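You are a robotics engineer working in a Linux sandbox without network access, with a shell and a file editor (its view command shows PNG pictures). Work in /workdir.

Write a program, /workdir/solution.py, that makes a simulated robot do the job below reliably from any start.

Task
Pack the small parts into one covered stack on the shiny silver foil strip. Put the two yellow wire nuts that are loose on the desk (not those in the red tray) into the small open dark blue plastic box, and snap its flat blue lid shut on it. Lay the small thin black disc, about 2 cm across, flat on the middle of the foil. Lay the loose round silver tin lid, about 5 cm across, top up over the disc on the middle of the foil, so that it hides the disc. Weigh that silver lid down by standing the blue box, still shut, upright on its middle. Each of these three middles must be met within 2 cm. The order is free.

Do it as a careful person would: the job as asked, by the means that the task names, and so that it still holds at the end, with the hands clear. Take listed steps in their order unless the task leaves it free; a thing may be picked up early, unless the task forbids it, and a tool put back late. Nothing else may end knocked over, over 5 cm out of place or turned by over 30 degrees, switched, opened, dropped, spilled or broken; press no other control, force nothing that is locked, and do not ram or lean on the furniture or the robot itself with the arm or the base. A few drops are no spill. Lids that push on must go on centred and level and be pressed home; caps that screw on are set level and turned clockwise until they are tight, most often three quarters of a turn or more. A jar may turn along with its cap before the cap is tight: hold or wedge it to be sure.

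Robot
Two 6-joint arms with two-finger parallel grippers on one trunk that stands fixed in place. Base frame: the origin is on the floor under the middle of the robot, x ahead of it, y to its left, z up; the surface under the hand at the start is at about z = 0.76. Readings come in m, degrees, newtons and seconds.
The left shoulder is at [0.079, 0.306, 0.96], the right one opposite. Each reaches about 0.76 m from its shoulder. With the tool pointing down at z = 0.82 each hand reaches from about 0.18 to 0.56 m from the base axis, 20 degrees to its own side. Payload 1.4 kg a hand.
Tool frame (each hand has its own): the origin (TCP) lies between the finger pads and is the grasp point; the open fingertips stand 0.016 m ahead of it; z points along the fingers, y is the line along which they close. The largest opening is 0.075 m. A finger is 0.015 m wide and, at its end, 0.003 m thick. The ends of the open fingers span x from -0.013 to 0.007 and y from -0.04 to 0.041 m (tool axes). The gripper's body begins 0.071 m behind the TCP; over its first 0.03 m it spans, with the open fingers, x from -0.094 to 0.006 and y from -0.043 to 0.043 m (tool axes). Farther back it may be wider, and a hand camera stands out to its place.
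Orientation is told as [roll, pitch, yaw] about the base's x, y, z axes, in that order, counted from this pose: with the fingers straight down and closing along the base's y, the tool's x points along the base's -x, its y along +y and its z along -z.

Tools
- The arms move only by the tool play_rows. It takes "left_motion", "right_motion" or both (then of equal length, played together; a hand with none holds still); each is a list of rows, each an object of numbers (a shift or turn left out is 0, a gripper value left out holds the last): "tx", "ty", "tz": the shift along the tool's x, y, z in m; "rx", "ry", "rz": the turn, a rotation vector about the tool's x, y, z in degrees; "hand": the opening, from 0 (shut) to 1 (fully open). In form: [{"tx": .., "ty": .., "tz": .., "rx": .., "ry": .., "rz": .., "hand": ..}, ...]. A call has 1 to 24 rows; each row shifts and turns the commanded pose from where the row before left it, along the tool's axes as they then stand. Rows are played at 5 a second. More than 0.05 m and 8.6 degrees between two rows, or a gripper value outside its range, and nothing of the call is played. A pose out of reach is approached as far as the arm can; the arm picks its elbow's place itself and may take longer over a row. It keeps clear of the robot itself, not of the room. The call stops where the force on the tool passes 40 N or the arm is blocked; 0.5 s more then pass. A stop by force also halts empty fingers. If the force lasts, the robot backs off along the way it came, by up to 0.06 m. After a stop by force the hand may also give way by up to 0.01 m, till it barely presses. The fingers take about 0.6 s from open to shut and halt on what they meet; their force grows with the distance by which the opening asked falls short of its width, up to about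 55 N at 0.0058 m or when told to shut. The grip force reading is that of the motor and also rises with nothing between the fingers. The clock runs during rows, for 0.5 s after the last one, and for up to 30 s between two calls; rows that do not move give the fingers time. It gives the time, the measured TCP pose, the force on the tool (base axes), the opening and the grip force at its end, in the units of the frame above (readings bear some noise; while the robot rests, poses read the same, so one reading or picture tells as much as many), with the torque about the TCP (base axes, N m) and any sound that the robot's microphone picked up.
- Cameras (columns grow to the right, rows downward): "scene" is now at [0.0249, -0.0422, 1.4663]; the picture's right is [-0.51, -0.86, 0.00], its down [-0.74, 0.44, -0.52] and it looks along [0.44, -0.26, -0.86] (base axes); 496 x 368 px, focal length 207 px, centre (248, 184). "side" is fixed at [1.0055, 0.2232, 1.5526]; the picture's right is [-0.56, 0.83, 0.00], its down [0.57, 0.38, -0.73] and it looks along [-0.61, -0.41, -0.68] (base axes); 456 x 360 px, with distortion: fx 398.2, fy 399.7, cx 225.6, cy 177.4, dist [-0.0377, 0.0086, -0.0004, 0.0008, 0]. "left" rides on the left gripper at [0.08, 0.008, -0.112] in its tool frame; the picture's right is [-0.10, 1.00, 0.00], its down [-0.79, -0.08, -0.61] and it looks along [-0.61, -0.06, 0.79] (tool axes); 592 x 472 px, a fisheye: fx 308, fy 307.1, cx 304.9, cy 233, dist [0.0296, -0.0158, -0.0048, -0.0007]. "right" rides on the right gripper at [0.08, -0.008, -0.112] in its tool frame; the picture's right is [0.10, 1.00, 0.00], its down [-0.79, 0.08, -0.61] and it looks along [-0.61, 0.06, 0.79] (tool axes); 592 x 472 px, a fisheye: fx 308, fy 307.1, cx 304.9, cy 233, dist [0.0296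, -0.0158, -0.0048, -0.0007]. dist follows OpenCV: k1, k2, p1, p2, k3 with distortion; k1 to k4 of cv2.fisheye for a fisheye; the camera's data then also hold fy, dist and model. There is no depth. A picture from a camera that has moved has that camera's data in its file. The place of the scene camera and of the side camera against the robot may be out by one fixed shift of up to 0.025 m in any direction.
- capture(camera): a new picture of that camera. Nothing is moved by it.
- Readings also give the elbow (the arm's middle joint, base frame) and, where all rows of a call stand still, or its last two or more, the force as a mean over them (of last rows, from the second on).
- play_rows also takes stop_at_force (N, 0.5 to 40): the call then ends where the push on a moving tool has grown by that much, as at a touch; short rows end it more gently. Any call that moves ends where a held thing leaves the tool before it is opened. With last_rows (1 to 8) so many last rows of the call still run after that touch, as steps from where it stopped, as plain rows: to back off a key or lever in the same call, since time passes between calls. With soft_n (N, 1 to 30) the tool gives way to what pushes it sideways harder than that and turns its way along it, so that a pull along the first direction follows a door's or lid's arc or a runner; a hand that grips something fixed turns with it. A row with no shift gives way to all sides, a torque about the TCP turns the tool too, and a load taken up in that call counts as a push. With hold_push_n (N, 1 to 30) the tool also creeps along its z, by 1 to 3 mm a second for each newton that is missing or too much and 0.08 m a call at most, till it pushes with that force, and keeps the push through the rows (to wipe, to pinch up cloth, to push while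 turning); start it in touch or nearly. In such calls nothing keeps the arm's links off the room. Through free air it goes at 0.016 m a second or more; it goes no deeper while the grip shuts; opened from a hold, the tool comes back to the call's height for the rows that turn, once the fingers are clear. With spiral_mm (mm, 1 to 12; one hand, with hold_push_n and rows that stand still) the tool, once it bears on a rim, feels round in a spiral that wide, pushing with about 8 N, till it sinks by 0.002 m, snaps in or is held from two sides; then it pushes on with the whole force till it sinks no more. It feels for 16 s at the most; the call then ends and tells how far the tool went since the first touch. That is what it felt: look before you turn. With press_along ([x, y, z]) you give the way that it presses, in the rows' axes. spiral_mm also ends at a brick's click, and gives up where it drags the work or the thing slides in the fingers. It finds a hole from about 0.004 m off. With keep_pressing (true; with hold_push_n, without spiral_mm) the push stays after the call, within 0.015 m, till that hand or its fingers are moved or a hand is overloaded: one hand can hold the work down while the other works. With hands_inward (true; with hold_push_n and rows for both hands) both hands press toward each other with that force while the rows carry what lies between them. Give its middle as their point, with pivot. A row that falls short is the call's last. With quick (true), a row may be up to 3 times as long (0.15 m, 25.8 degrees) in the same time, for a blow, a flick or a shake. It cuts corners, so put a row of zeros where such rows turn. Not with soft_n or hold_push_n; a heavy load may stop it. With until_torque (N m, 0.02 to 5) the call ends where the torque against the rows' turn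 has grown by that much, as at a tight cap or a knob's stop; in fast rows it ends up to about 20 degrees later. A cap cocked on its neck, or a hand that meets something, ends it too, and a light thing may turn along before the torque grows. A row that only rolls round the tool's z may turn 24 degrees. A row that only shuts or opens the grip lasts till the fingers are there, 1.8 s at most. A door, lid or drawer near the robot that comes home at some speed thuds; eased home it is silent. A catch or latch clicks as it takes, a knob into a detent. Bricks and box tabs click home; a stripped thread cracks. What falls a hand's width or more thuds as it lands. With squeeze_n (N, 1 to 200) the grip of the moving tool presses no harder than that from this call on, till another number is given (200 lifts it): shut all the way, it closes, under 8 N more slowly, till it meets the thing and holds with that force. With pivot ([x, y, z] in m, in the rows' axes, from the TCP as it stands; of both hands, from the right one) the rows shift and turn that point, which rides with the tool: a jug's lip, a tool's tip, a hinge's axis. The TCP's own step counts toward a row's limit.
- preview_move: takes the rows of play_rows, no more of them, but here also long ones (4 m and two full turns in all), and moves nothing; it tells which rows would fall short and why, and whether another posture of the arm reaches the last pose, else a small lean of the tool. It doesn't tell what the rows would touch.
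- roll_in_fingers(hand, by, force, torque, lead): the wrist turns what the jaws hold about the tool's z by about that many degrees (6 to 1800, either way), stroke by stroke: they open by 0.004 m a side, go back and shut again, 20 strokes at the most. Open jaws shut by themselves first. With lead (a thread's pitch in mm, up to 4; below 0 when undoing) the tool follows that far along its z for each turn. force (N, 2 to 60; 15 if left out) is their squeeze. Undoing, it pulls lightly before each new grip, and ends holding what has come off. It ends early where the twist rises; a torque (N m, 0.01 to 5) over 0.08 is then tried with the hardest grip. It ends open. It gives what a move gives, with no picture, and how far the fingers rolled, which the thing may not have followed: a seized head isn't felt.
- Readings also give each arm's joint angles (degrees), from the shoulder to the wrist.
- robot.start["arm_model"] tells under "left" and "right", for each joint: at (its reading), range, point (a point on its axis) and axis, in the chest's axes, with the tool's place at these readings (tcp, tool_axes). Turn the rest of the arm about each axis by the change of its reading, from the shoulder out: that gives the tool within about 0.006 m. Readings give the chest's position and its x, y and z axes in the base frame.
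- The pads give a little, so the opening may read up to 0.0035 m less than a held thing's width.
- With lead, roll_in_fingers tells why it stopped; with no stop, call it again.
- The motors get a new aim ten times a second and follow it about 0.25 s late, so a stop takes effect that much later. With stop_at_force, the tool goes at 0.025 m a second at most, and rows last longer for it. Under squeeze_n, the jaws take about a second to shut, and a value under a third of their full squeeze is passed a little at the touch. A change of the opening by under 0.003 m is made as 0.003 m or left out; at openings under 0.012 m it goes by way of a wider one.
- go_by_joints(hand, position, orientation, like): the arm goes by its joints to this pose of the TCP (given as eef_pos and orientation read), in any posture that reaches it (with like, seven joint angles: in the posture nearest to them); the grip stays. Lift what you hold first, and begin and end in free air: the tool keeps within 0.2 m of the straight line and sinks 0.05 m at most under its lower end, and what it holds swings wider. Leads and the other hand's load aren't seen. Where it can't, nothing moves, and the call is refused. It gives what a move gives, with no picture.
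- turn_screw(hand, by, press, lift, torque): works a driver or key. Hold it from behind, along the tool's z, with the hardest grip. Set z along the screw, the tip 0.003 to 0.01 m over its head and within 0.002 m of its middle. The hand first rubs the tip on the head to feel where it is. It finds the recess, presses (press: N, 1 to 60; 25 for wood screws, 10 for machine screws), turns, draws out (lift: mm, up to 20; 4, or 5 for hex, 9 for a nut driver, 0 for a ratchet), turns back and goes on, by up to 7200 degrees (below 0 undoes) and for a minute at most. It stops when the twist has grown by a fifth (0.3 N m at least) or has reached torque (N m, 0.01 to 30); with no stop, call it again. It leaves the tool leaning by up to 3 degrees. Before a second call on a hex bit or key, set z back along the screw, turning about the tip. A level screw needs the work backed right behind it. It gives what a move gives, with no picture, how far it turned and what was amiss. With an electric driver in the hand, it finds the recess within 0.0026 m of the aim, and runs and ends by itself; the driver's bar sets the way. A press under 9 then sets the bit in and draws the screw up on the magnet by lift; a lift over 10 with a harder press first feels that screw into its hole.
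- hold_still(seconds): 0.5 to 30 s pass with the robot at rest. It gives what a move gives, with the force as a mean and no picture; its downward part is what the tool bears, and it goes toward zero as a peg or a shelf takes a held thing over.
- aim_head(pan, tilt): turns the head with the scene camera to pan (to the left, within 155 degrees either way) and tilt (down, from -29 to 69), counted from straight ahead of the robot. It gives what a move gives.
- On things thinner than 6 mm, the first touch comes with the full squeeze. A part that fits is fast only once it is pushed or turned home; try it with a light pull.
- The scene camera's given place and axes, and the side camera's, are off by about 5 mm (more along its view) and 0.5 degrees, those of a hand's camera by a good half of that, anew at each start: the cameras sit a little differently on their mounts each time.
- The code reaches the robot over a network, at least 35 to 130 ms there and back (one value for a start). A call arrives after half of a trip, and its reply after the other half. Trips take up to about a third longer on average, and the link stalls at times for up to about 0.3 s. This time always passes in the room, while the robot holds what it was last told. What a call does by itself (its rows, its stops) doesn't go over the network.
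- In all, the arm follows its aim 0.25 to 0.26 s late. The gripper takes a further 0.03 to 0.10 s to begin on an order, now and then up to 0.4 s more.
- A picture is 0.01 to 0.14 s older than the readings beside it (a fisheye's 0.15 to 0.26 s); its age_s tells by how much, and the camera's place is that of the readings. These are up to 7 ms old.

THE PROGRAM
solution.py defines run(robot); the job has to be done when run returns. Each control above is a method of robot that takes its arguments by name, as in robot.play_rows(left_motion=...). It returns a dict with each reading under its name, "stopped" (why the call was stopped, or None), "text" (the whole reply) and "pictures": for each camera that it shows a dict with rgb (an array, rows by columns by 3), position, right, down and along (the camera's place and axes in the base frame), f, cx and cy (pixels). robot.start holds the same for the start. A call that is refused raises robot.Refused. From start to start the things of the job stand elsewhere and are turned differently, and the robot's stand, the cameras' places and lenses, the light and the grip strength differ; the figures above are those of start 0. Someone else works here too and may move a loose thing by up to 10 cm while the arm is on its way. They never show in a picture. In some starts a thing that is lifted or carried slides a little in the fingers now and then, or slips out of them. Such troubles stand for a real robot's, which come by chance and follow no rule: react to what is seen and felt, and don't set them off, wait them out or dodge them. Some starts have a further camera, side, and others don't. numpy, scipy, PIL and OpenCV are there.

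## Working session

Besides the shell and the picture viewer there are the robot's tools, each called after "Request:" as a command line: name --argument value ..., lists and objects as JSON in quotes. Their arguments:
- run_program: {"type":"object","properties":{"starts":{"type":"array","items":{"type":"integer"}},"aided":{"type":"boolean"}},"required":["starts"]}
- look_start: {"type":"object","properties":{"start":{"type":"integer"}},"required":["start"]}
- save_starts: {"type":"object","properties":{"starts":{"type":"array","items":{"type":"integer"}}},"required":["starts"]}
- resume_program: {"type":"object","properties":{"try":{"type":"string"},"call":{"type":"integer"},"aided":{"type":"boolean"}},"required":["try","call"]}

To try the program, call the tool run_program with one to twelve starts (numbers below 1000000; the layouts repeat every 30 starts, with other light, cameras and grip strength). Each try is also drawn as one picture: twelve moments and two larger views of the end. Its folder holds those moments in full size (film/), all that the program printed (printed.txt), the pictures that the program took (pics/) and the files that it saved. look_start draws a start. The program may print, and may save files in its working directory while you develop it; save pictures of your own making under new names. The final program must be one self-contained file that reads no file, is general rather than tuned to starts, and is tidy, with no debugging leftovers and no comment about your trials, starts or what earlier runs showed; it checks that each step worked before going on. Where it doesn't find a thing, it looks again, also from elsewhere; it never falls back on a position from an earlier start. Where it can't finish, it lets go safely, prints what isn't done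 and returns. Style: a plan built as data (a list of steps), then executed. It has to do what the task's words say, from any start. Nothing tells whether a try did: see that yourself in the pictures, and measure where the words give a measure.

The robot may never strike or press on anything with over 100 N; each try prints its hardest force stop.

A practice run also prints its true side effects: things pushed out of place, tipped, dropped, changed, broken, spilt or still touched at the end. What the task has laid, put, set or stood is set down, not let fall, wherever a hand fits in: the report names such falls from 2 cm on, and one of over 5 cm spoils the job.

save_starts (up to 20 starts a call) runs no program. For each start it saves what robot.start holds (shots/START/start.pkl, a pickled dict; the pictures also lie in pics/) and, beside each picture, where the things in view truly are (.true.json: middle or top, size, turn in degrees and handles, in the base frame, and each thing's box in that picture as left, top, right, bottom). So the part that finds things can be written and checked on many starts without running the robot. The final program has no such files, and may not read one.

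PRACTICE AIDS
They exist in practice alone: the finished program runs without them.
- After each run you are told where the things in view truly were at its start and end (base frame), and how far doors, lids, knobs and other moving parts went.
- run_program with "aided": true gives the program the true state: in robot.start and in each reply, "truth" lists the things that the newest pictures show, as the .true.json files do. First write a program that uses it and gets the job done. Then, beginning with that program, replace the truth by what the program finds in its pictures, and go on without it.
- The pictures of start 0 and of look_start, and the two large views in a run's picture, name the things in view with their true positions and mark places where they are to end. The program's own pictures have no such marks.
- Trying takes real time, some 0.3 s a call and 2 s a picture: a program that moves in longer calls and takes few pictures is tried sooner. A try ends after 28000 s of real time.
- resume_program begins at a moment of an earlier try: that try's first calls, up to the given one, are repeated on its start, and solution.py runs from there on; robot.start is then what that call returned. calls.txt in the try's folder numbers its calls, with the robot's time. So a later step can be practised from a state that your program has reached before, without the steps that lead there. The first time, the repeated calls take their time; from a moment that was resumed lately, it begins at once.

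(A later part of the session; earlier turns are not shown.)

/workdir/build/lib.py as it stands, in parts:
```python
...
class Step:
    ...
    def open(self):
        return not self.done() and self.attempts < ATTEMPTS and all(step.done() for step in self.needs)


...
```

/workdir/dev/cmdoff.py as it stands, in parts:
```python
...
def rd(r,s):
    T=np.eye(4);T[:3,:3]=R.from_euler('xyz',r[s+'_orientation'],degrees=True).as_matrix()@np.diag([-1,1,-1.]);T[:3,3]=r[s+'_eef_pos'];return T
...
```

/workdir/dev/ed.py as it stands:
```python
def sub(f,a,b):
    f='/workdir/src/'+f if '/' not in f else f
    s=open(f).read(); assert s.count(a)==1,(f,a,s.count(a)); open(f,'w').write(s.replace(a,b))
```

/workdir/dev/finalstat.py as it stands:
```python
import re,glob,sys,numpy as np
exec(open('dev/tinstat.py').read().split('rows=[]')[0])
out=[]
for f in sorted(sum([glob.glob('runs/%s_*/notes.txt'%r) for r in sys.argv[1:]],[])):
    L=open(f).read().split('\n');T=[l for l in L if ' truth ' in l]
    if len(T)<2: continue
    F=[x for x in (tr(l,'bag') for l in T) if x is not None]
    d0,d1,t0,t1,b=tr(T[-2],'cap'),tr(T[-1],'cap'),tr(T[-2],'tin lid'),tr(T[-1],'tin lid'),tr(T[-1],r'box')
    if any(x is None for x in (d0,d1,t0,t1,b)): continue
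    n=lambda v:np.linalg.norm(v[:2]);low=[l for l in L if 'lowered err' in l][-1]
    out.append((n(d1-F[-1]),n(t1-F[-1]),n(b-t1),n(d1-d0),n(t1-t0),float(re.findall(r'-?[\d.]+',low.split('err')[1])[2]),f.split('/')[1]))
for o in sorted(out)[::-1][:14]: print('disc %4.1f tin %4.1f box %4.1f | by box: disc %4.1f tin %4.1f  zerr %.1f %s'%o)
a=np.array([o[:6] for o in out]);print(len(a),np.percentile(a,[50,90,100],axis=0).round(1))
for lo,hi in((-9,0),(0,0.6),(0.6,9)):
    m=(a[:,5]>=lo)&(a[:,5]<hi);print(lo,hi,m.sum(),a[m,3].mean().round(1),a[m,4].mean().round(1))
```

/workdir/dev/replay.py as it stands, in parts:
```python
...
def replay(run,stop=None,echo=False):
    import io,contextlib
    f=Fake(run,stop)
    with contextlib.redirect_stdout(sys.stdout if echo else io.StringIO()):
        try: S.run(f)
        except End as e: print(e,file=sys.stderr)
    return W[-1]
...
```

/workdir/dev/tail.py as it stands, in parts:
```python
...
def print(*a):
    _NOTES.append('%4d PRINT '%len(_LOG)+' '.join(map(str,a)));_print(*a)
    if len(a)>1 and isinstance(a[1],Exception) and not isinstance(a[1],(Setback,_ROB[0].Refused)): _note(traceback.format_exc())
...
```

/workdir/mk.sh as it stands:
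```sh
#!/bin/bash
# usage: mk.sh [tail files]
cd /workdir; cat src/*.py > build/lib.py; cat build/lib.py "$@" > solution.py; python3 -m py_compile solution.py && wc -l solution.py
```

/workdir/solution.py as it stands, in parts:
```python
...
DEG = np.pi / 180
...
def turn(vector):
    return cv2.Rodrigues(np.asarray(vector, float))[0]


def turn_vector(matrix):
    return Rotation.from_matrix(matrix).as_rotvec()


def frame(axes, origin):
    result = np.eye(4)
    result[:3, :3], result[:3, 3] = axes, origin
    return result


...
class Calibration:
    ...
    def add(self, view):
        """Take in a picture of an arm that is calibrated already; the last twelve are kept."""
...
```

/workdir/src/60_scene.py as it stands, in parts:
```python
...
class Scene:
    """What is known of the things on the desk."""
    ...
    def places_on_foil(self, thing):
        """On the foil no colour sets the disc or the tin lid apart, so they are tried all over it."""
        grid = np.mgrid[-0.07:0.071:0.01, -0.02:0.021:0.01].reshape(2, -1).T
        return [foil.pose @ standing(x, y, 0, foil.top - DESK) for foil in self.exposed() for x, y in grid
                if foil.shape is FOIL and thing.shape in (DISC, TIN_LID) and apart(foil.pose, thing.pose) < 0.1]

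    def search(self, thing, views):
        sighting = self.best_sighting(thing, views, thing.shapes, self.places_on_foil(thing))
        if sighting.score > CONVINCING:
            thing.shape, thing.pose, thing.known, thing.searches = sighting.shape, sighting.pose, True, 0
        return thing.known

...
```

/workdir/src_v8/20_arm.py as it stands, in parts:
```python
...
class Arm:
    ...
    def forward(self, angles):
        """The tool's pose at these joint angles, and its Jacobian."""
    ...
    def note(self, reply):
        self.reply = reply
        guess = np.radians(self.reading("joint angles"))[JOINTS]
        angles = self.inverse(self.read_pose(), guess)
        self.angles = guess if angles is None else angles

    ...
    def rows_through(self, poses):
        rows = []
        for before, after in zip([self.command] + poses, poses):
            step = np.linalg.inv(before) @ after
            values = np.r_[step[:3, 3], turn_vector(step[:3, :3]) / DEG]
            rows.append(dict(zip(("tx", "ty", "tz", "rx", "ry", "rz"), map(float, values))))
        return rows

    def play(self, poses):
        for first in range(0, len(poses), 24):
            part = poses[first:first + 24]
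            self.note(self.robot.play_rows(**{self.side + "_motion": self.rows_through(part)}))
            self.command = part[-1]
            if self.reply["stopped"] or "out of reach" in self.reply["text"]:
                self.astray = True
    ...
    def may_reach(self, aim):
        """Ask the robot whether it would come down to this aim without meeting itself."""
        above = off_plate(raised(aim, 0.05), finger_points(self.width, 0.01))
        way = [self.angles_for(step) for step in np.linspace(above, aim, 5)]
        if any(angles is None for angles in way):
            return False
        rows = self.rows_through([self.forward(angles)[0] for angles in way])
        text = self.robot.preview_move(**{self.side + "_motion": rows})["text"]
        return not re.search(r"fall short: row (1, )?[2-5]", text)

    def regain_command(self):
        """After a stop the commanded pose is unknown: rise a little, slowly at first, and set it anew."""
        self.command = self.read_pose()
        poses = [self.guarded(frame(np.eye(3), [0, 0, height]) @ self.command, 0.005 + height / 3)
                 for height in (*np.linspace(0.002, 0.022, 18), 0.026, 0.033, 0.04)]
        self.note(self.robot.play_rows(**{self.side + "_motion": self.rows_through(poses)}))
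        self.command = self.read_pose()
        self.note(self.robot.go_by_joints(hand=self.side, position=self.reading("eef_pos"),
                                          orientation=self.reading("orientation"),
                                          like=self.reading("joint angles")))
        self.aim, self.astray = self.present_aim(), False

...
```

```bash
cd /workdir; python3 dev/cmdoff.py 034_start24 034_start29 034_start0; cat > /tmp/h.py <<'EOF'
import pickle,zlib,sys,numpy as np
sys.path.insert(0,'/workdir/dev')
from cmdoff import rd,R
def track(start,log,s,f):
    C=rd(start,s);out=[];prev=start
    for i,(n,k,r) in enumerate(log):
        if isinstance(r,tuple): continue
        if n=='play_rows' and s+'_motion' in k:
            for row in k[s+'_motion']:
                if 'tx' in row:
                    t,w=f(np.array([row['tx'],row['ty'],row['tz']]),np.array([row['rx'],row['ry'],row['rz']]))
                    T=np.eye(4);T[:3,:3]=R.from_rotvec(w,degrees=True).as_matrix();T[:3,3]=t;C=C@T
            if r['stopped']: C=rd(r,s)
            P=rd(r,s);out.append((*(C[:3,3]-P[:3,3])*1e3,*R.from_matrix(C[:3,:3]@P[:3,:3].T).as_rotvec(degrees=True)))
        if n=='go_by_joints' and k['hand']==s: C=rd(prev,s)
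        if s+'_eef_pos' in r: prev=r
    return np.median(out[-80:],0)
np.set_printoptions(precision=1,suppress=True,linewidth=220)
data=[]
for run in ('037_start24','037_start25','038_start0'):
    start,log=pickle.loads(zlib.decompress(open('/workdir/runs/'+run+'/log.z','rb').read()))
    data.append((start,[(n,k,{a:b for a,b in r.items() if a!='pictures'} if isinstance(r,dict) else r) for n,k,r in log]))
H={'exact':lambda t,w:(t,w),'t4':lambda t,w:(t.round(4),w),'w1':lambda t,w:(t,w.round(1)),'w2':lambda t,w:(t,w.round(2)),'t4w1':lambda t,w:(t.round(4),w.round(1)),'t4w2':lambda t,w:(t.round(4),w.round(2))}
for h,f in H.items(): print(h.ljust(6),*[track(s,l,'right',f) for s,l in data])
EOF
python3 /tmp/h.py
```

```text
034_start0   [-1. -1. -0.] [-1. -1. -1.] [ 0. -0. -1.] [-1. -0.  1.] [-1. -0.  1.] [-1. -0. -1.] [-0.  1.  2.] [-0.  0. -1.]
034_start24  [-1. -1. -1.] [-1.  1.  1.] [ 1. -1. -2.] [-0. -1. -1.] [-0.  0. -0.] [-0. -1. -0.] [-0. -2. -3.] [-1. -2. -2.]
034_start29  [ 0.  0. -1.] [0. 0. 1.] [-0.  0.  0.] [-0. -0. -0.] [-0.  0.  0.] [-0.  1.  0.] [-1.  1.  0.] [-1.  0. -1.]
exact  [ 0.5 -2.4 -8.1  0.1  0.2 -0.2] [ -0.1   4.9 -10.5   0.1   0.    0.3] [-1.2  4.3 -7.1 -0.1 -0.5 -0.2]
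t4     [ 0.2 -0.1 -0.7  0.1  0.2 -0.2] [-0.  -0.1 -0.7  0.1  0.   0.3] [ 0.4 -0.4 -0.8 -0.1 -0.5 -0.2]
w1     [ 13.8   1.5 -15.6   3.    0.1   4.1] [  8.8   4.7 -10.2  -0.1   0.6   1.4] [ 3.   1.7 -8.1  2.9  2.8 -2.3]
w2     [ 0.3 -2.5 -7.8 -0.   0.   0.1] [ -0.7   4.8 -10.3   0.1   0.1   0. ] [-1.3  4.3 -7.2 -0.  -0.1 -0. ]
t4w1   [13.5  3.7 -8.8  3.   0.1  4.1] [ 8.9  0.  -0.6 -0.1  0.6  1.4] [ 5.2 -3.1 -1.6  2.9  2.8 -2.3]
t4w2   [-0.  -0.1 -0.4 -0.   0.   0.1] [-0.3 -0.2 -0.5  0.1  0.1  0. ] [ 0.4 -0.3 -0.9 -0.  -0.1 -0. ]
```

```bash
cd /workdir; cat > /tmp/e.py <<'EOF'
import sys; sys.path.insert(0,'/workdir/dev')
from ed import sub
sub('20_arm.py','''        rows = []
        for before, after in zip([self.command] + poses, poses):
            step = np.linalg.inv(before) @ after
            values = np.r_[step[:3, 3], turn_vector(step[:3, :3]) / DEG]
            rows.append(dict(zip(("tx", "ty", "tz", "rx", "ry", "rz"), map(float, values))))
        return rows

    def play(self, poses):
        for first in range(0, len(poses), 24):
            part = poses[first:first + 24]
            self.note(self.robot.play_rows(**{self.side + "_motion": self.rows_through(part)}))
            self.command = part[-1]
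''','''        """Rows through these poses, rounded as the robot rounds them, and the pose at which they end."""
        rows, command = [], self.command
        for pose in poses:
            step = np.linalg.inv(command) @ pose
            shift, spin = step[:3, 3].round(4), (turn_vector(step[:3, :3]) / DEG).round(2)
            rows.append(dict(zip(("tx", "ty", "tz", "rx", "ry", "rz"), map(float, (*shift, *spin)))))
            command = command @ frame(turn(spin * DEG), shift)
        return {self.side + "_motion": rows}, command

    def play(self, poses):
        for first in range(0, len(poses), 24):
            rows, end = self.rows_through(poses[first:first + 24])
            self.note(self.robot.play_rows(**rows))
            self.command = end
''')
sub('20_arm.py','''        rows = self.rows_through([self.forward(angles)[0] for angles in way])
        text = self.robot.preview_move(**{self.side + "_motion": rows})["text"]
        return not re.search(r"fall short: row (1, )?[2-5]", text)
''','''        rows, _ = self.rows_through([self.forward(angles)[0] for angles in way])
        return not re.search(r"fall short: row (1, )?[2-5]", self.robot.preview_move(**rows)["text"])
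''')
sub('20_arm.py','''        self.note(self.robot.play_rows(**{self.side + "_motion": self.rows_through(poses)}))
''','''        self.note(self.robot.play_rows(**self.rows_through(poses)[0]))
''')
sub('60_scene.py','''        """On the foil no colour sets the disc or the tin lid apart, so they are tried all over it."""
        grid = np.mgrid[-0.07:0.071:0.01, -0.02:0.021:0.01].reshape(2, -1).T
''','''        """No colour sets the disc or the tin lid apart from the foil, so they are tried all over and around it."""
        grid = np.mgrid[-0.1:0.101:0.01, -0.05:0.051:0.01].reshape(2, -1).T
''')
EOF
python3 /tmp/e.py; grep -n "rows_through" src/*.py
# check the search on the logged pictures (old row handling, so that the replay does not diverge)
cat src/00* src/10* src_v8/20_arm.py src/[3-9]* dev/tail.py dev/cycle2.py > solution.py
cat > /tmp/r.py <<'EOF'
import sys,time;sys.path.insert(0,'/workdir/dev')
from replay import *
se=S.Scene.search
def s2(s,t,v):
    t0=time.process_time();r=se(s,t,v)
    if len(S._LOG)>800: print(len(S._LOG),t.name,len(v),r,t.pose[:3,3],round(time.process_time()-t0,1),file=sys.stderr)
    return r
S.Scene.search=s2
replay('/workdir/runs/038_start8',865)
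EOF
python3 /tmp/r.py 2>&1 | tail
```

```text
src/20_arm.py:145:    def rows_through(self, poses):
src/20_arm.py:157:            rows, end = self.rows_through(poses[first:first + 24])
src/20_arm.py:207:        rows, _ = self.rows_through([self.forward(angles)[0] for angles in way])
src/20_arm.py:215:        self.note(self.robot.play_rows(**self.rows_through(poses)[0]))
853 tin lid 3 True [ 0.2148 -0.0742  0.761 ] 2.5
```

```bash
cd /workdir; ./mk.sh dev/tail.py; rm -rf src_v8; cp -r src src_v8
```

```text
1901 solution.py
```

Request:
run_program --starts '[71,72,73,74,75,76,77,78]' --aided true

```text
start 71: the program ran to its end; ended at 308 s after 222 calls; force stops 0; side effects: none; picture: runs/039_start71/film.png
truly, at the start (base frame, m): yellow wire nut middle [0.499, -0.02, 0.769], turned 95.0 degrees; blue pill box middle [0.383, -0.16, 0.781], turned -135.0 degrees; yellow wire nut middle [0.399, 0.007, 0.769], turned 146.0 degrees; lens cap middle [0.359, -0.066, 0.763], turned 24.0 degrees; antistatic bag middle [0.208, -0.123, 0.767], its own corners [[0.245, -0.056, 0.761], [0.144, -0.163, 0.76], [0.171, -0.188, 0.771], [0.271, -0.083, 0.774]], 100% lying open; wide screw tin lid middle [0.29, -0.021, 0.765], turned -135.0 degrees; blue pill box lid middle [0.24, -0.212, 0.763], turned -135.0 degrees; screw bag middle [0.413, -0.287, 0.765], its own corners [[0.37, -0.264, 0.765], [0.389, -0.33, 0.764], [0.453, -0.31, 0.765], [0.434, -0.246, 0.766]], 100% lying open; mounting screw middle [0.413, -0.29, 0.763], turned -32.0 degrees; mounting screw middle [0.41, -0.299, 0.762], turned -27.0 degrees; white dimmer knob middle [0.508, -0.259, 0.814], turned to -0.0 degrees (shut 0.0, open 300.0); clamp strap middle [0.467,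 -0.313, 0.785], slid to 0.0001 (shut 0.002, open 0.0); white dimmer middle [0.508, -0.259, 0.793], turned -127.0 degrees; white metal box middle [0.503, -0.265, 0.78], turned -127.0 degrees; extension cord middle [0.314, -0.408, 0.766]; long screwdriver middle [0.428, -0.385, 0.771], turned 22.0 degrees
truly, at the end (base frame, m): yellow wire nut middle [0.211, -0.118, 0.779], turned 111.0 degrees; blue pill box middle [0.213, -0.117, 0.791], turned -162.0 degrees; yellow wire nut middle [0.194, -0.122, 0.783], turned 129.0 degrees; lens cap middle [0.209, -0.122, 0.764], turned -52.0 degrees; antistatic bag middle [0.21, -0.124, 0.762], its own corners [[0.244, -0.055, 0.766], [0.145, -0.163, 0.765], [0.173, -0.189, 0.767], [0.273, -0.082, 0.765]], 100% lying open; wide screw tin lid middle [0.212, -0.12, 0.765], turned -87.0 degrees; extension cord middle [0.314, -0.408, 0.766]; long screwdriver middle [0.428, -0.385, 0.771], turned 22.0 degrees; extension cord middle [0.189, -0.476, 0.764]; wire stripper middle [0.421, -0.422, 0.765], turned 23.0 degrees; wire stripper handle middle [0.408, -0.449, 0.765], turned to 0.0 degrees (shut 0.0, open 18.0); spinner wheel middle [0.408, -0.501, 0.767], turned to -0.0 degrees (shut 0.0, open 360.0); fidget spinner middle [0.408, -0.501, 0.767], turned -31.0 degrees; screw bag middle [0.413, -0.287, 0.765], its own corners [[0.37, -0.264, 0.765], [0.389, -0.33, 0.764], [0.453, -0.31, 0.765], [0.434, -0.246, 0.766]], 100% lying open; blue wire spool middle [0.407, -0.551, 0.78], turned -135.0 degrees; cord label card middle [0.361, -0.564, 0.76], its own corners [[0.361, -0.515, 0.76], [0.312, -0.558, 0.76], [0.36, -0.614, 0.76], [0.41, -0.57, 0.76]], 100% lying open
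truly, parts that move: white dimmer knob turns from 0 (shut) to 300 (open) degrees: -0 at the start, -0 to -0 on the way, -0 at the end; clamp strap slides from 2 (shut) to 0 (open) mm: 0.1 at the start, 0.1 to 0.1 on the way, 0.1 at the end; wire stripper handle turns from 0 (shut) to 18 (open) degrees: 0 at the start, 0 to 0 on the way, 0 at the end; spinner wheel turns from 0 (shut) to 360 (open) degrees: -0 at the start, -0 to -0 on the way, -0 at the end; second plate screw turns from 1080 (shut) to 0 (open) degrees: 1080 at the start, 1080 to 1080 on the way, 1080 at the end; first plate screw turns from 1080 (shut) to 0 (open) degrees: 1080 at the start, 1080 to 1080 on the way, 1080 at the end; near clamp screw turns from 720 (shut) to 0 (open) degrees: 0 at the start, 0 to 0 on the way, 0 at the end; far clamp screw turns from 720 (shut) to 0 (open) degrees: 0 at the start, 0 to 0 on the way, 0 at the end

start 72: the program ran to its end; ended at 297 s after 220 calls; force stops 0; side effects: none; picture: runs/039_start72/film.png
truly, at the start (base frame, m): yellow wire nut middle [0.263, 0.214, 0.769], turned -121.0 degrees; blue pill box middle [0.379, -0.081, 0.781], turned -90.0 degrees; yellow wire nut middle [0.328, 0.127, 0.769], turned -25.0 degrees; lens cap middle [0.214, 0.143, 0.763], turned 71.0 degrees; antistatic bag middle [0.234, -0.14, 0.767], its own corners [[0.213, -0.066, 0.761], [0.217, -0.214, 0.76], [0.254, -0.212, 0.771], [0.25, -0.067, 0.774]], 100% lying open; wide screw tin lid middle [0.22, -0.01, 0.765], turned -90.0 degrees; blue pill box lid middle [0.32, -0.18, 0.763], turned -90.0 degrees; black patch cable middle [0.433, 0.291, 0.763]; loyalty card middle [0.474, 0.064, 0.76], turned -101.0 degrees; desk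 display middle [0.516, 0.245, 0.81], turned -34.0 degrees; plastic vial middle [0.513, 0.158, 0.764], turned -86.0 degrees; screw bag middle [0.495, -0.111, 0.765], its own corners [[0.448, -0.125, 0.765], [0.509, -0.158, 0.764], [0.54, -0.099, 0.765], [0.481, -0.067, 0.766]], 100% lying open; patch cable plug middle [0.561, 0.171, 0.763], turned 86.0 degrees; white dimmer knob middle [0.542, -0.024, 0.814], turned to -0.0 degrees (shut 0.0, open 300.0); narrow screw tin lid middle [0.25, 0.45, 0.793], turned -90.0 degrees; white dimmer middle [0.542, -0.024, 0.793], turned -82.0 degrees
truly, at the end (base frame, m): yellow wire nut middle [0.232, -0.146, 0.779], turned 133.0 degrees; blue pill box middle [0.235, -0.139, 0.791], turned -132.0 degrees; yellow wire nut middle [0.222, -0.158, 0.783], turned -50.0 degrees; lens cap middle [0.238, -0.132, 0.764], turned 74.0 degrees; antistatic bag middle [0.236, -0.14, 0.762], its own corners [[0.212, -0.067, 0.764], [0.217, -0.214, 0.765], [0.256, -0.212, 0.767], [0.251, -0.066, 0.765]], 100% lying open; wide screw tin lid middle [0.233, -0.138, 0.765], turned -117.0 degrees; narrow screw tin lid middle [0.25, 0.45, 0.793], turned -90.0 degrees; narrow screw tin middle [0.25, 0.45, 0.777], turned -90.0 degrees; wide screw tin middle [0.345, 0.477, 0.779], turned 118.0 degrees; black patch cable middle [0.433, 0.291, 0.763]; extension cord middle [0.47, -0.403, 0.764]; patch cable plug middle [0.441, 0.525, 0.763], turned 165.0 degrees; blue pill box lid middle [0.235, -0.139, 0.815], turned -132.0 degrees; desk display middle [0.516, 0.245, 0.81], turned -34.0 degrees; extension cord middle [0.51, -0.266, 0.766]; extension cord socket middle [0.542, -0.494, 0.772], turned 20.0 degrees
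truly, parts that move: white dimmer knob turns from 0 (shut) to 300 (open) degrees: -0 at the start, -0 to -0 on the way, -0 at the end; near clamp screw turns from 720 (shut) to 0 (open) degrees: 0 at the start, 0 to 0 on the way, 0 at the end; second plate screw turns from 1080 (shut) to 0 (open) degrees: 1080 at the start, 1080 to 1080 on the way, 1080 at the end; first plate screw turns from 1080 (shut) to 0 (open) degrees: 1080 at the start, 1080 to 1080 on the way, 1080 at the end; clamp strap slides from 2 (shut) to 0 (open) mm: 0.1 at the start, 0.1 to 0.1 on the way, 0.1 at the end

start 73: the program ran to its end; ended at 344 s after 232 calls; force stops 0; side effects: none; picture: runs/039_start73/film.png
truly, at the start (base frame, m): yellow wire nut middle [0.421, 0.11, 0.769], turned 53.0 degrees; blue pill box middle [0.317, -0.071, 0.781], turned -135.0 degrees; yellow wire nut middle [0.334, 0.004, 0.769], turned 61.0 degrees; lens cap middle [0.431, -0.003, 0.763], turned 141.0 degrees; antistatic bag middle [0.208, -0.123, 0.767], its own corners [[0.245, -0.056, 0.761], [0.144, -0.163, 0.76], [0.171, -0.188, 0.771], [0.271, -0.083, 0.774]], 100% lying open; wide screw tin lid middle [0.29, -0.021, 0.765], turned -135.0 degrees; blue pill box lid middle [0.24, -0.212, 0.763], turned -135.0 degrees; screw bag middle [0.413, -0.287, 0.765], its own corners [[0.37, -0.264, 0.765], [0.389, -0.33, 0.764], [0.453, -0.31, 0.765], [0.434, -0.246, 0.766]], 100% lying open; mounting screw middle [0.413, -0.29, 0.763], turned -32.0 degrees; extension cord middle [0.314, -0.408, 0.766]; clamp strap middle [0.467, -0.313, 0.785], slid to 0.0001 (shut 0.002, open 0.0); white dimmer knob middle [0.508, -0.259, 0.814], turned to -0.0 degrees (shut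 0.0, open 300.0); long screwdriver middle [0.428, -0.385, 0.771], turned 22.0 degrees; white dimmer middle [0.508, -0.259, 0.793], turned -127.0 degrees; white metal box middle [0.503, -0.265, 0.78], turned -127.0 degrees; wire stripper middle [0.421, -0.422, 0.765], turned 23.0 degrees
truly, at the end (base frame, m): yellow wire nut middle [0.221, -0.112, 0.783], turned -64.0 degrees; blue pill box middle [0.209, -0.121, 0.791], turned -147.0 degrees; yellow wire nut middle [0.193, -0.131, 0.783], turned 25.0 degrees; lens cap middle [0.211, -0.125, 0.764], turned 116.0 degrees; antistatic bag middle [0.209, -0.124, 0.762], its own corners [[0.245, -0.056, 0.765], [0.143, -0.162, 0.765], [0.172, -0.189, 0.767], [0.273, -0.083, 0.766]], 100% lying open; wide screw tin lid middle [0.208, -0.122, 0.765], turned 83.0 degrees; extension cord middle [0.314, -0.408, 0.766]; extension cord middle [0.189, -0.476, 0.764]; long screwdriver middle [0.428, -0.385, 0.771], turned 22.0 degrees; wire stripper middle [0.421, -0.422, 0.765], turned 23.0 degrees; wire stripper handle middle [0.408, -0.449, 0.765], turned to 0.0 degrees (shut 0.0, open 18.0); spinner wheel middle [0.408, -0.501, 0.767], turned to -0.0 degrees (shut 0.0, open 360.0); fidget spinner middle [0.408, -0.501, 0.767], turned -31.0 degrees; extension cord socket middle [0.176, -0.591, 0.772], turned -25.0 degrees; blue wire spool middle [0.407, -0.551, 0.78], turned -135.0 degrees; cord label card middle [0.361, -0.564, 0.76], its own corners [[0.361, -0.515, 0.76], [0.312, -0.558, 0.76], [0.36, -0.614, 0.76], [0.41, -0.57, 0.76]], 100% lying open
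truly, parts that move: clamp strap slides from 2 (shut) to 0 (open) mm: 0.1 at the start, 0.1 to 0.1 on the way, 0.1 at the end; white dimmer knob turns from 0 (shut) to 300 (open) degrees: -0 at the start, -0 to -0 on the way, -0 at the end; wire stripper handle turns from 0 (shut) to 18 (open) degrees: 0 at the start, 0 to 0 on the way, 0 at the end; spinner wheel turns from 0 (shut) to 360 (open) degrees: -0 at the start, -0 to -0 on the way, -0 at the end; second plate screw turns from 1080 (shut) to 0 (open) degrees: 1080 at the start, 1080 to 1080 on the way, 1080 at the end; first plate screw turns from 1080 (shut) to 0 (open) degrees: 1080 at the start, 1080 to 1080 on the way, 1080 at the end; near clamp screw turns from 720 (shut) to 0 (open) degrees: 0 at the start, 0 to 0 on the way, 0 at the end

start 74: the program ran to its end; ended at 319 s after 225 calls; force stops 0; side effects: none; picture: runs/039_start74/film.png
truly, at the start (base frame, m): yellow wire nut middle [0.292, 0.096, 0.769], turned 84.0 degrees; blue pill box middle [0.373, -0.045, 0.781], turned -90.0 degrees; yellow wire nut middle [0.312, 0.011, 0.769], turned -53.0 degrees; lens cap middle [0.369, 0.09, 0.763], turned 2.0 degrees; antistatic bag middle [0.234, -0.14, 0.767], its own corners [[0.213, -0.066, 0.761], [0.217, -0.214, 0.76], [0.254, -0.212, 0.771], [0.25, -0.067, 0.774]], 100% lying open; wide screw tin lid middle [0.22, -0.01, 0.765], turned -90.0 degrees; blue pill box lid middle [0.32, -0.18, 0.763], turned -90.0 degrees; loyalty card middle [0.474, 0.064, 0.76], turned -101.0 degrees; black patch cable middle [0.433, 0.291, 0.763]; plastic vial middle [0.513, 0.159, 0.764], turned -86.0 degrees; desk display middle [0.516, 0.245, 0.81], turned -34.0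 degrees; screw bag middle [0.495, -0.111, 0.765], its own corners [[0.448, -0.125, 0.765], [0.509, -0.158, 0.764], [0.54, -0.099, 0.765], [0.481, -0.067, 0.766]], 100% lying open; white dimmer knob middle [0.542, -0.024, 0.814], turned to -0.0 degrees (shut 0.0, open 300.0); wide screw tin middle [0.229, 0.377, 0.779], turned 154.0 degrees; white dimmer middle [0.542, -0.024, 0.793], turned -82.0 degrees; patch cable plug middle [0.561, 0.171, 0.763], turned 86.0 degrees
truly, at the end (base frame, m): yellow wire nut middle [0.247, -0.128, 0.783], turned 39.0 degrees; blue pill box middle [0.237, -0.137, 0.791], turned -134.0 degrees; yellow wire nut middle [0.227, -0.149, 0.783], turned -51.0 degrees; lens cap middle [0.235, -0.136, 0.764], turned 62.0 degrees; antistatic bag middle [0.237, -0.139, 0.762], its own corners [[0.215, -0.066, 0.766], [0.216, -0.213, 0.764], [0.255, -0.212, 0.766], [0.254, -0.066, 0.766]], 100% lying open; wide screw tin lid middle [0.236, -0.139, 0.765], turned -118.0 degrees; narrow screw tin lid middle [0.25, 0.45, 0.793], turned -90.0 degrees; wide screw tin middle [0.229, 0.377, 0.779], turned 154.0 degrees; narrow screw tin middle [0.25, 0.45, 0.777], turned -90.0 degrees; black patch cable middle [0.433, 0.291, 0.763]; extension cord middle [0.47, -0.403, 0.764]; patch cable plug middle [0.441, 0.525, 0.763], turned 165.0 degrees; blue pill box lid middle [0.237, -0.137, 0.815], turned -134.0 degrees; desk display middle [0.516, 0.245, 0.81], turned -34.0 degrees; extension cord middle [0.51, -0.266, 0.766]; extension cord socket middle [0.542, -0.493, 0.772], turned 20.0 degrees
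truly, parts that move: white dimmer knob turns from 0 (shut) to 300 (open) degrees: -0 at the start, -0 to -0 on the way, -0 at the end; clamp strap slides from 2 (shut) to 0 (open) mm: 0.1 at the start, 0.1 to 0.1 on the way, 0.1 at the end; near clamp screw turns from 720 (shut) to 0 (open) degrees: 0 at the start, 0 to 0 on the way, 0 at the end; second plate screw turns from 1080 (shut) to 0 (open) degrees: 1080 at the start, 1080 to 1080 on the way, 1080 at the end; first plate screw turns from 1080 (shut) to 0 (open) degrees: 1080 at the start, 1080 to 1080 on the way, 1080 at the end

start 75: the program ran to its end; ended at 312 s after 227 calls; force stops 0; side effects: none; picture: runs/039_start75/film.png
truly, at the start (base frame, m): yellow wire nut middle [0.357, 0.208, 0.769], turned -39.0 degrees; blue pill box middle [0.381, 0.034, 0.781], turned -90.0 degrees; yellow wire nut middle [0.286, 0.103, 0.769], turned 17.0 degrees; lens cap middle [0.233, 0.244, 0.763], turned 23.0 degrees; antistatic bag middle [0.234, -0.04, 0.767], its own corners [[0.213, 0.034, 0.761], [0.217, -0.114, 0.76], [0.254, -0.112, 0.771], [0.25, 0.033, 0.774]], 100% lying open; wide screw tin lid middle [0.22, 0.09, 0.765], turned -90.0 degrees; blue pill box lid middle [0.32, -0.08, 0.763], turned -90.0 degrees; black patch cable middle [0.433, 0.391, 0.763]; desk display middle [0.516, 0.345, 0.81], turned -34.0 degrees; plastic vial middle [0.513, 0.258, 0.764], turned -86.0 degrees; loyalty card middle [0.474, 0.164, 0.76], turned -101.0 degrees; screw bag middle [0.495, -0.011, 0.765], its own corners [[0.448, -0.025, 0.765], [0.509, -0.058, 0.764], [0.54, 0.001, 0.765], [0.481, 0.033, 0.766]], 100% lying open; mounting screw middle [0.497, -0.013, 0.763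], turned 13.0 degrees; mounting screw middle [0.502, -0.022, 0.762], turned 18.0 degrees; patch cable plug middle [0.561, 0.271, 0.763], turned 86.0 degrees; white dimmer knob middle [0.542, 0.076, 0.814], turned to -0.0 degrees (shut 0.0, open 300.0)
truly, at the end (base frame, m): yellow wire nut middle [0.226, -0.03, 0.783], turned -99.0 degrees; blue pill box middle [0.235, -0.042, 0.791], turned -58.0 degrees; yellow wire nut middle [0.244, -0.057, 0.783], turned 4.0 degrees; lens cap middle [0.236, -0.039, 0.764], turned 40.0 degrees; antistatic bag middle [0.237, -0.04, 0.762], its own corners [[0.213, 0.033, 0.767], [0.218, -0.114, 0.763], [0.257, -0.112, 0.766], [0.252, 0.034, 0.767]], 100% lying open; wide screw tin lid middle [0.235, -0.041, 0.765], turned -89.0 degrees; narrow screw tin lid middle [0.25, 0.55, 0.793], turned -90.0 degrees; narrow screw tin middle [0.25, 0.55, 0.777], turned -90.0 degrees; black patch cable middle [0.433, 0.391, 0.763]; extension cord middle [0.47, -0.303, 0.764]; desk display middle [0.516, 0.345, 0.81], turned -34.0 degrees; extension cord socket middle [0.542, -0.394, 0.772], turned 20.0 degrees; string light bundle middle [0.496, -0.562, 0.782], turned -78.0 degrees; patch cable plug middle [0.442, 0.625, 0.763], turned 165.0 degrees; plastic vial middle [0.513, 0.258, 0.764], turned -86.0 degrees; loyalty card middle [0.474, 0.164, 0.76], turned -101.0 degrees
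truly, parts that move: white dimmer knob turns from 0 (shut) to 300 (open) degrees: -0 at the start, -0 to -0 on the way, -0 at the end; clamp strap slides from 2 (shut) to 0 (open) mm: 0.1 at the start, 0.1 to 0.1 on the way, 0.1 at the end; near clamp screw turns from 720 (shut) to 0 (open) degrees: 0 at the start, 0 to 0 on the way, 0 at the end; first plate screw turns from 1080 (shut) to 0 (open) degrees: 1080 at the start, 1080 to 1080 on the way, 1080 at the end; second plate screw turns from 1080 (shut) to 0 (open) degrees: 1080 at the start, 1080 to 1080 on the way, 1080 at the end; far clamp screw turns from 720 (shut) to 0 (open) degrees: 0 at the start, 0 to 0 on the way, 0 at the end
Setback: the first wire nut has moved

start 76: the program ran to its end; ended at 335 s after 225 calls; force stops 0; side effects: none; picture: runs/039_start76/film.png
truly, at the start (base frame, m): yellow wire nut middle [0.279, 0.209, 0.769], turned 123.0 degrees; blue pill box middle [0.35, -0.076, 0.781], turned -90.0 degrees; yellow wire nut middle [0.306, -0.031, 0.769], turned -7.0 degrees; lens cap middle [0.311, 0.15, 0.763], turned -94.0 degrees; antistatic bag middle [0.234, -0.14, 0.767], its own corners [[0.213, -0.066, 0.761], [0.217, -0.214, 0.76], [0.254, -0.212, 0.771], [0.25, -0.067, 0.774]], 100% lying open; wide screw tin lid middle [0.22, -0.01, 0.765], turned -90.0 degrees; blue pill box lid middle [0.32, -0.18, 0.763], turned -90.0 degrees; wide screw tin middle [0.258, 0.314, 0.779], turned 130.0 degrees; loyalty card middle [0.474, 0.064, 0.76], turned -101.0 degrees; screw bag middle [0.495, -0.111, 0.765], its own corners [[0.448, -0.125, 0.765], [0.509, -0.158, 0.764], [0.54, -0.099, 0.765], [0.481, -0.067, 0.766]], 100% lying open;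 black patch cable middle [0.433, 0.291, 0.763]; mounting screw middle [0.493, -0.103, 0.763], turned 6.0 degrees; mounting screw middle [0.497, -0.113, 0.763], turned 13.0 degrees; mounting screw middle [0.502, -0.122, 0.762], turned 18.0 degrees; plastic vial middle [0.513, 0.158, 0.764], turned -86.0 degrees; desk display middle [0.516, 0.245, 0.81], turned -34.0 degrees
truly, at the end (base frame, m): yellow wire nut middle [0.244, -0.128, 0.783], turned 6.0 degrees; blue pill box middle [0.234, -0.138, 0.791], turned -132.0 degrees; yellow wire nut middle [0.222, -0.15, 0.783], turned -80.0 degrees; lens cap middle [0.235, -0.139, 0.764], turned -78.0 degrees; antistatic bag middle [0.236, -0.14, 0.762], its own corners [[0.213, -0.067, 0.765], [0.217, -0.214, 0.765], [0.256, -0.212, 0.767], [0.252, -0.066, 0.765]], 100% lying open; wide screw tin lid middle [0.234, -0.139, 0.765], turned -118.0 degrees; narrow screw tin lid middle [0.25, 0.45, 0.793], turned -90.0 degrees; narrow screw tin middle [0.25, 0.45, 0.777], turned -90.0 degrees; wide screw tin middle [0.258, 0.314, 0.779], turned 130.0 degrees; black patch cable middle [0.433, 0.291, 0.763]; extension cord middle [0.47, -0.403, 0.764]; patch cable plug middle [0.441, 0.525, 0.763], turned 165.0 degrees; blue pill box lid middle [0.234, -0.138, 0.815], turned -132.0 degrees; desk display middle [0.516, 0.245, 0.81], turned -34.0 degrees; extension cord middle [0.51, -0.266, 0.766]; extension cord socket middle [0.542, -0.494, 0.772], turned 20.0 degrees
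truly, parts that move: white dimmer knob turns from 0 (shut) to 300 (open) degrees: -0 at the start, -0 to -0 on the way, -0 at the end; clamp strap slides from 2 (shut) to 0 (open) mm: 0.1 at the start, 0.1 to 0.1 on the way, 0.1 at the end; second plate screw turns from 1080 (shut) to 0 (open) degrees: 1080 at the start, 1080 to 1080 on the way, 1080 at the end; near clamp screw turns from 720 (shut) to 0 (open) degrees: 0 at the start, 0 to 0 on the way, 0 at the end; first plate screw turns from 1080 (shut) to 0 (open) degrees: 1080 at the start, 1080 to 1080 on the way, 1080 at the end

start 77: the program ran to its end; ended at 299 s after 219 calls; force stops 0; side effects: none; picture: runs/039_start77/film.png
truly, at the start (base frame, m): yellow wire nut middle [0.409, -0.131, 0.769], turned 133.0 degrees; blue pill box middle [0.32, -0.101, 0.781], turned -135.0 degrees; yellow wire nut middle [0.433, -0.088, 0.769], turned 37.0 degrees; lens cap middle [0.328, 0.033, 0.763], turned -25.0 degrees; antistatic bag middle [0.208, -0.123, 0.767], its own corners [[0.245, -0.056, 0.761], [0.144, -0.163, 0.76], [0.171, -0.188, 0.771], [0.271, -0.083, 0.774]], 100% lying open; wide screw tin lid middle [0.29, -0.021, 0.765], turned -135.0 degrees; blue pill box lid middle [0.24, -0.212, 0.763], turned -135.0 degrees; screw bag middle [0.413, -0.287, 0.765], its own corners [[0.37, -0.264, 0.765], [0.389, -0.33, 0.764], [0.453, -0.31, 0.765], [0.434, -0.246, 0.766]], 100% lying open; white dimmer knob middle [0.508, -0.259, 0.814], turned to -0.0 degrees (shut 0.0, open 300.0); clamp strap middle [0.467, -0.313, 0.785], slid to 0.0001 (shut 0.002, open 0.0); white dimmer middle [0.508, -0.259, 0.793], turned -127.0 degrees; extension cord middle [0.314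, -0.408, 0.766]; long screwdriver middle [0.428, -0.385, 0.771], turned 22.0 degrees; white metal box middle [0.503, -0.265, 0.78], turned -127.0 degrees; wire stripper middle [0.421, -0.422, 0.765], turned 23.0 degrees; wide screw tin middle [0.459, 0.2, 0.779], turned 91.0 degrees
truly, at the end (base frame, m): yellow wire nut middle [0.222, -0.112, 0.783], turned 137.0 degrees; blue pill box middle [0.209, -0.12, 0.791], turned -147.0 degrees; yellow wire nut middle [0.197, -0.128, 0.783], turned 44.0 degrees; lens cap middle [0.208, -0.121, 0.764], turned -97.0 degrees; antistatic bag middle [0.211, -0.123, 0.762], its own corners [[0.244, -0.054, 0.765], [0.146, -0.163, 0.764], [0.175, -0.189, 0.767], [0.273, -0.081, 0.765]], 100% lying open; wide screw tin lid middle [0.21, -0.122, 0.765], turned 123.0 degrees; extension cord middle [0.314, -0.408, 0.766]; long screwdriver middle [0.428, -0.385, 0.771], turned 22.0 degrees; extension cord middle [0.189, -0.476, 0.764]; wire stripper middle [0.421, -0.422, 0.765], turned 23.0 degrees; wire stripper handle middle [0.408, -0.449, 0.765], turned to 0.0 degrees (shut 0.0, open 18.0); spinner wheel middle [0.408, -0.501, 0.767], turned to -0.0 degrees (shut 0.0, open 360.0); fidget spinner middle [0.408, -0.501, 0.767], turned -31.0 degrees; screw bag middle [0.413, -0.287, 0.765], its own corners [[0.37, -0.264, 0.765], [0.389, -0.33, 0.764], [0.453, -0.31, 0.765], [0.434, -0.246, 0.766]], 100% lying open; blue wire spool middle [0.407, -0.551, 0.78], turned -135.0 degrees; cord label card middle [0.361, -0.564, 0.76], its own corners [[0.361, -0.515, 0.76], [0.312, -0.558, 0.76], [0.36, -0.614, 0.76], [0.41, -0.57, 0.76]], 100% lying open
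truly, parts that move: white dimmer knob turns from 0 (shut) to 300 (open) degrees: -0 at the start, -0 to -0 on the way, -0 at the end; clamp strap slides from 2 (shut) to 0 (open) mm: 0.1 at the start, 0.1 to 0.1 on the way, 0.1 at the end; wire stripper handle turns from 0 (shut) to 18 (open) degrees: 0 at the start, 0 to 0 on the way, 0 at the end; spinner wheel turns from 0 (shut) to 360 (open) degrees: -0 at the start, -0 to -0 on the way, -0 at the end; second plate screw turns from 1080 (shut) to 0 (open) degrees: 1080 at the start, 1080 to 1080 on the way, 1080 at the end; first plate screw turns from 1080 (shut) to 0 (open) degrees: 1080 at the start, 1080 to 1080 on the way, 1080 at the end; near clamp screw turns from 720 (shut) to 0 (open) degrees: 0 at the start, 0 to 0 on the way, 0 at the end; far clamp screw turns from 720 (shut) to 0 (open) degrees: 0 at the start, 0 to 0 on the way, 0 at the end

start 78: the program ran to its end; ended at 315 s after 224 calls; force stops 0; side effects: none; picture: runs/039_start78/film.png
truly, at the start (base frame, m): yellow wire nut middle [0.299, 0.12, 0.769], turned -27.0 degrees; blue pill box middle [0.335, -0.021, 0.781], turned -90.0 degrees; yellow wire nut middle [0.314, 0.055, 0.769], turned -18.0 degrees; lens cap middle [0.301, 0.182, 0.763], turned 76.0 degrees; antistatic bag middle [0.234, -0.09, 0.767], its own corners [[0.213, -0.016, 0.761], [0.217, -0.164, 0.76], [0.254, -0.162, 0.771], [0.25, -0.017, 0.774]], 100% lying open; wide screw tin lid middle [0.22, 0.04, 0.765], turned -90.0 degrees; blue pill box lid middle [0.32, -0.13, 0.763], turned -90.0 degrees; wide screw tin middle [0.277, 0.286, 0.779], turned -151.0 degrees; black patch cable middle [0.433, 0.341, 0.763]; desk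 display middle [0.516, 0.295, 0.81], turned -34.0 degrees; plastic vial middle [0.513, 0.208, 0.764], turned -86.0 degrees; loyalty card middle [0.474, 0.114, 0.76], turned -101.0 degrees; screw bag middle [0.495, -0.061, 0.765], its own corners [[0.448, -0.075, 0.765], [0.509, -0.108, 0.764], [0.54, -0.049, 0.765], [0.481, -0.017, 0.766]], 100% lying open; narrow screw tin lid middle [0.25, 0.5, 0.793], turned -90.0 degrees; white dimmer knob middle [0.542, 0.026, 0.814], turned to -0.0 degrees (shut 0.0, open 300.0); patch cable plug middle [0.561, 0.221, 0.763], turned 86.0 degrees
truly, at the end (base frame, m): yellow wire nut middle [0.224, -0.083, 0.779], turned 10.0 degrees; blue pill box middle [0.233, -0.089, 0.791], turned -73.0 degrees; yellow wire nut middle [0.229, -0.069, 0.779], turned 64.0 degrees; lens cap middle [0.228, -0.097, 0.764], turned 123.0 degrees; antistatic bag middle [0.235, -0.089, 0.762], its own corners [[0.211, -0.016, 0.765], [0.216, -0.163, 0.765], [0.255, -0.161, 0.767], [0.25, -0.015, 0.766]], 100% lying open; wide screw tin lid middle [0.235, -0.088, 0.765], turned -83.0 degrees; narrow screw tin lid middle [0.25, 0.5, 0.793], turned -90.0 degrees; narrow screw tin middle [0.25, 0.5, 0.777], turned -90.0 degrees; wide screw tin middle [0.277, 0.286, 0.779], turned -151.0 degrees; black patch cable middle [0.433, 0.341, 0.763]; extension cord middle [0.47, -0.353, 0.764]; patch cable plug middle [0.441, 0.575, 0.763], turned 165.0 degrees; desk display middle [0.516, 0.295, 0.81], turned -34.0 degrees; extension cord socket middle [0.542, -0.444, 0.772], turned 20.0 degrees; blue pill box lid middle [0.233, -0.089, 0.815], turned -73.0 degrees; string light bundle middle [0.496, -0.612, 0.782], turned -78.0 degrees
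truly, parts that move: white dimmer knob turns from 0 (shut) to 300 (open) degrees: -0 at the start, -0 to -0 on the way, -0 at the end; clamp strap slides from 2 (shut) to 0 (open) mm: 0.1 at the start, 0.1 to 0.1 on the way, 0.1 at the end; near clamp screw turns from 720 (shut) to 0 (open) degrees: 0 at the start, 0 to 0 on the way, 0 at the end; second plate screw turns from 1080 (shut) to 0 (open) degrees: 1080 at the start, 1080 to 1080 on the way, 1080 at the end; first plate screw turns from 1080 (shut) to 0 (open) degrees: 1080 at the start, 1080 to 1080 on the way, 1080 at the end
```

```bash
cd /workdir; python3 dev/finalstat.py 039 2>/dev/null | head -8; python3 dev/cmdoff.py 039; ./mk.sh; python3 - <<'EOF'
import ast,re
src=open('solution.py').read();t=ast.parse(src)
names=set()
for n in ast.walk(t):
    if isinstance(n,(ast.FunctionDef,ast.ClassDef)): names.add(n.name)
    if isinstance(n,ast.Name) and isinstance(n.ctx,ast.Store): names.add(n.id)
    if isinstance(n,ast.Attribute) and isinstance(n.ctx,ast.Store): names.add(n.attr)
    if isinstance(n,ast.arg): names.add(n.arg)
    if isinstance(n,ast.alias): names.add(n.asname or n.name)
print('used once:',[n for n in names if len(re.findall(r'\b'+n+r'\b',src))<2])
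print('longest',max(map(len,src.split('\n'))),[i+1 for i,l in enumerate(src.split('\n')) if len(l)>120])
EOF
grep -n -i "open(\|truth\|trial\|debug\|pickle\|start [0-9]\|earlier\|print(" solution.py; grep -c "" solution.py; grep -n -B3 "^# -----" solution.py | grep -c "^[0-9]*-$"
```

```text
disc 10.6 tin  1.0 box  2.2 | by box: disc 10.6 tin  0.0  zerr 0.9 039_start78
disc  8.2 tin  3.6 box  2.2 | by box: disc  7.8 tin  1.4  zerr -0.2 039_start72
disc  3.6 tin  1.4 box  2.2 | by box: disc  0.0 tin  0.0  zerr -0.2 039_start77
disc  3.6 tin  1.0 box  2.2 | by box: disc  1.0 tin  0.0  zerr -0.5 039_start74
disc  2.2 tin  4.5 box  3.2 | by box: disc  0.0 tin  1.0  zerr 0.3 039_start71
disc  2.2 tin  2.2 box  1.4 | by box: disc  0.0 tin  0.0  zerr 0.9 039_start73
disc  1.4 tin  2.2 box  1.0 | by box: disc  0.0 tin  0.0  zerr 1.0 039_start75
disc  1.4 tin  2.2 box  1.0 | by box: disc  0.0 tin  0.0  zerr 0.2 039_start76
039_start71  [-0. -0. -1.] [-0. -0. -3.] [-1. -0. -3.] [-0.  0. -1.]
039_start72  [ 0. -0. -0.] [-1. -1. -3.] [-1.  0. -2.] [1. 0. 1.]
039_start73  [ 0.  0. -2.] [-0.  1. -0.]
039_start74  [ 1. -0. -1.] [-0. -1. -3.] [-1.  0. -3.] [ 1. -0. -1.]
1825 solution.py
used once: ['__post_init__']
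longest 124 [617, 741, 795]
1069:        trial = Thing(thing.name, (), option.shape, option.pose)
1071:                 if self.in_sight(view, trial) > 0.7]
1762:    def open(self):
1805:        print("Setback:", setback)
1817:        while step := next((step for step in steps if step.open()), None):
1825:            print(f"Not done: the {step.thing.name} is not in its place")
1825
19Traceback (most recent call last):
  File "/workdir/dev/cmdoff.py", line 22, in <module>
    a=track(run,'right');print(run[5:].ljust(12),*[np.median(p[:,1:4],0) for p in np.array_split(a,min(8,len(a)//25))])
                                                                                  ~~~~~~~~~~~~~~^^^^^^^^^^^^^^^^^^^^^
    raise ValueError('number sections must be larger than 0.') from None
ValueError: number sections must be larger than 0.
```

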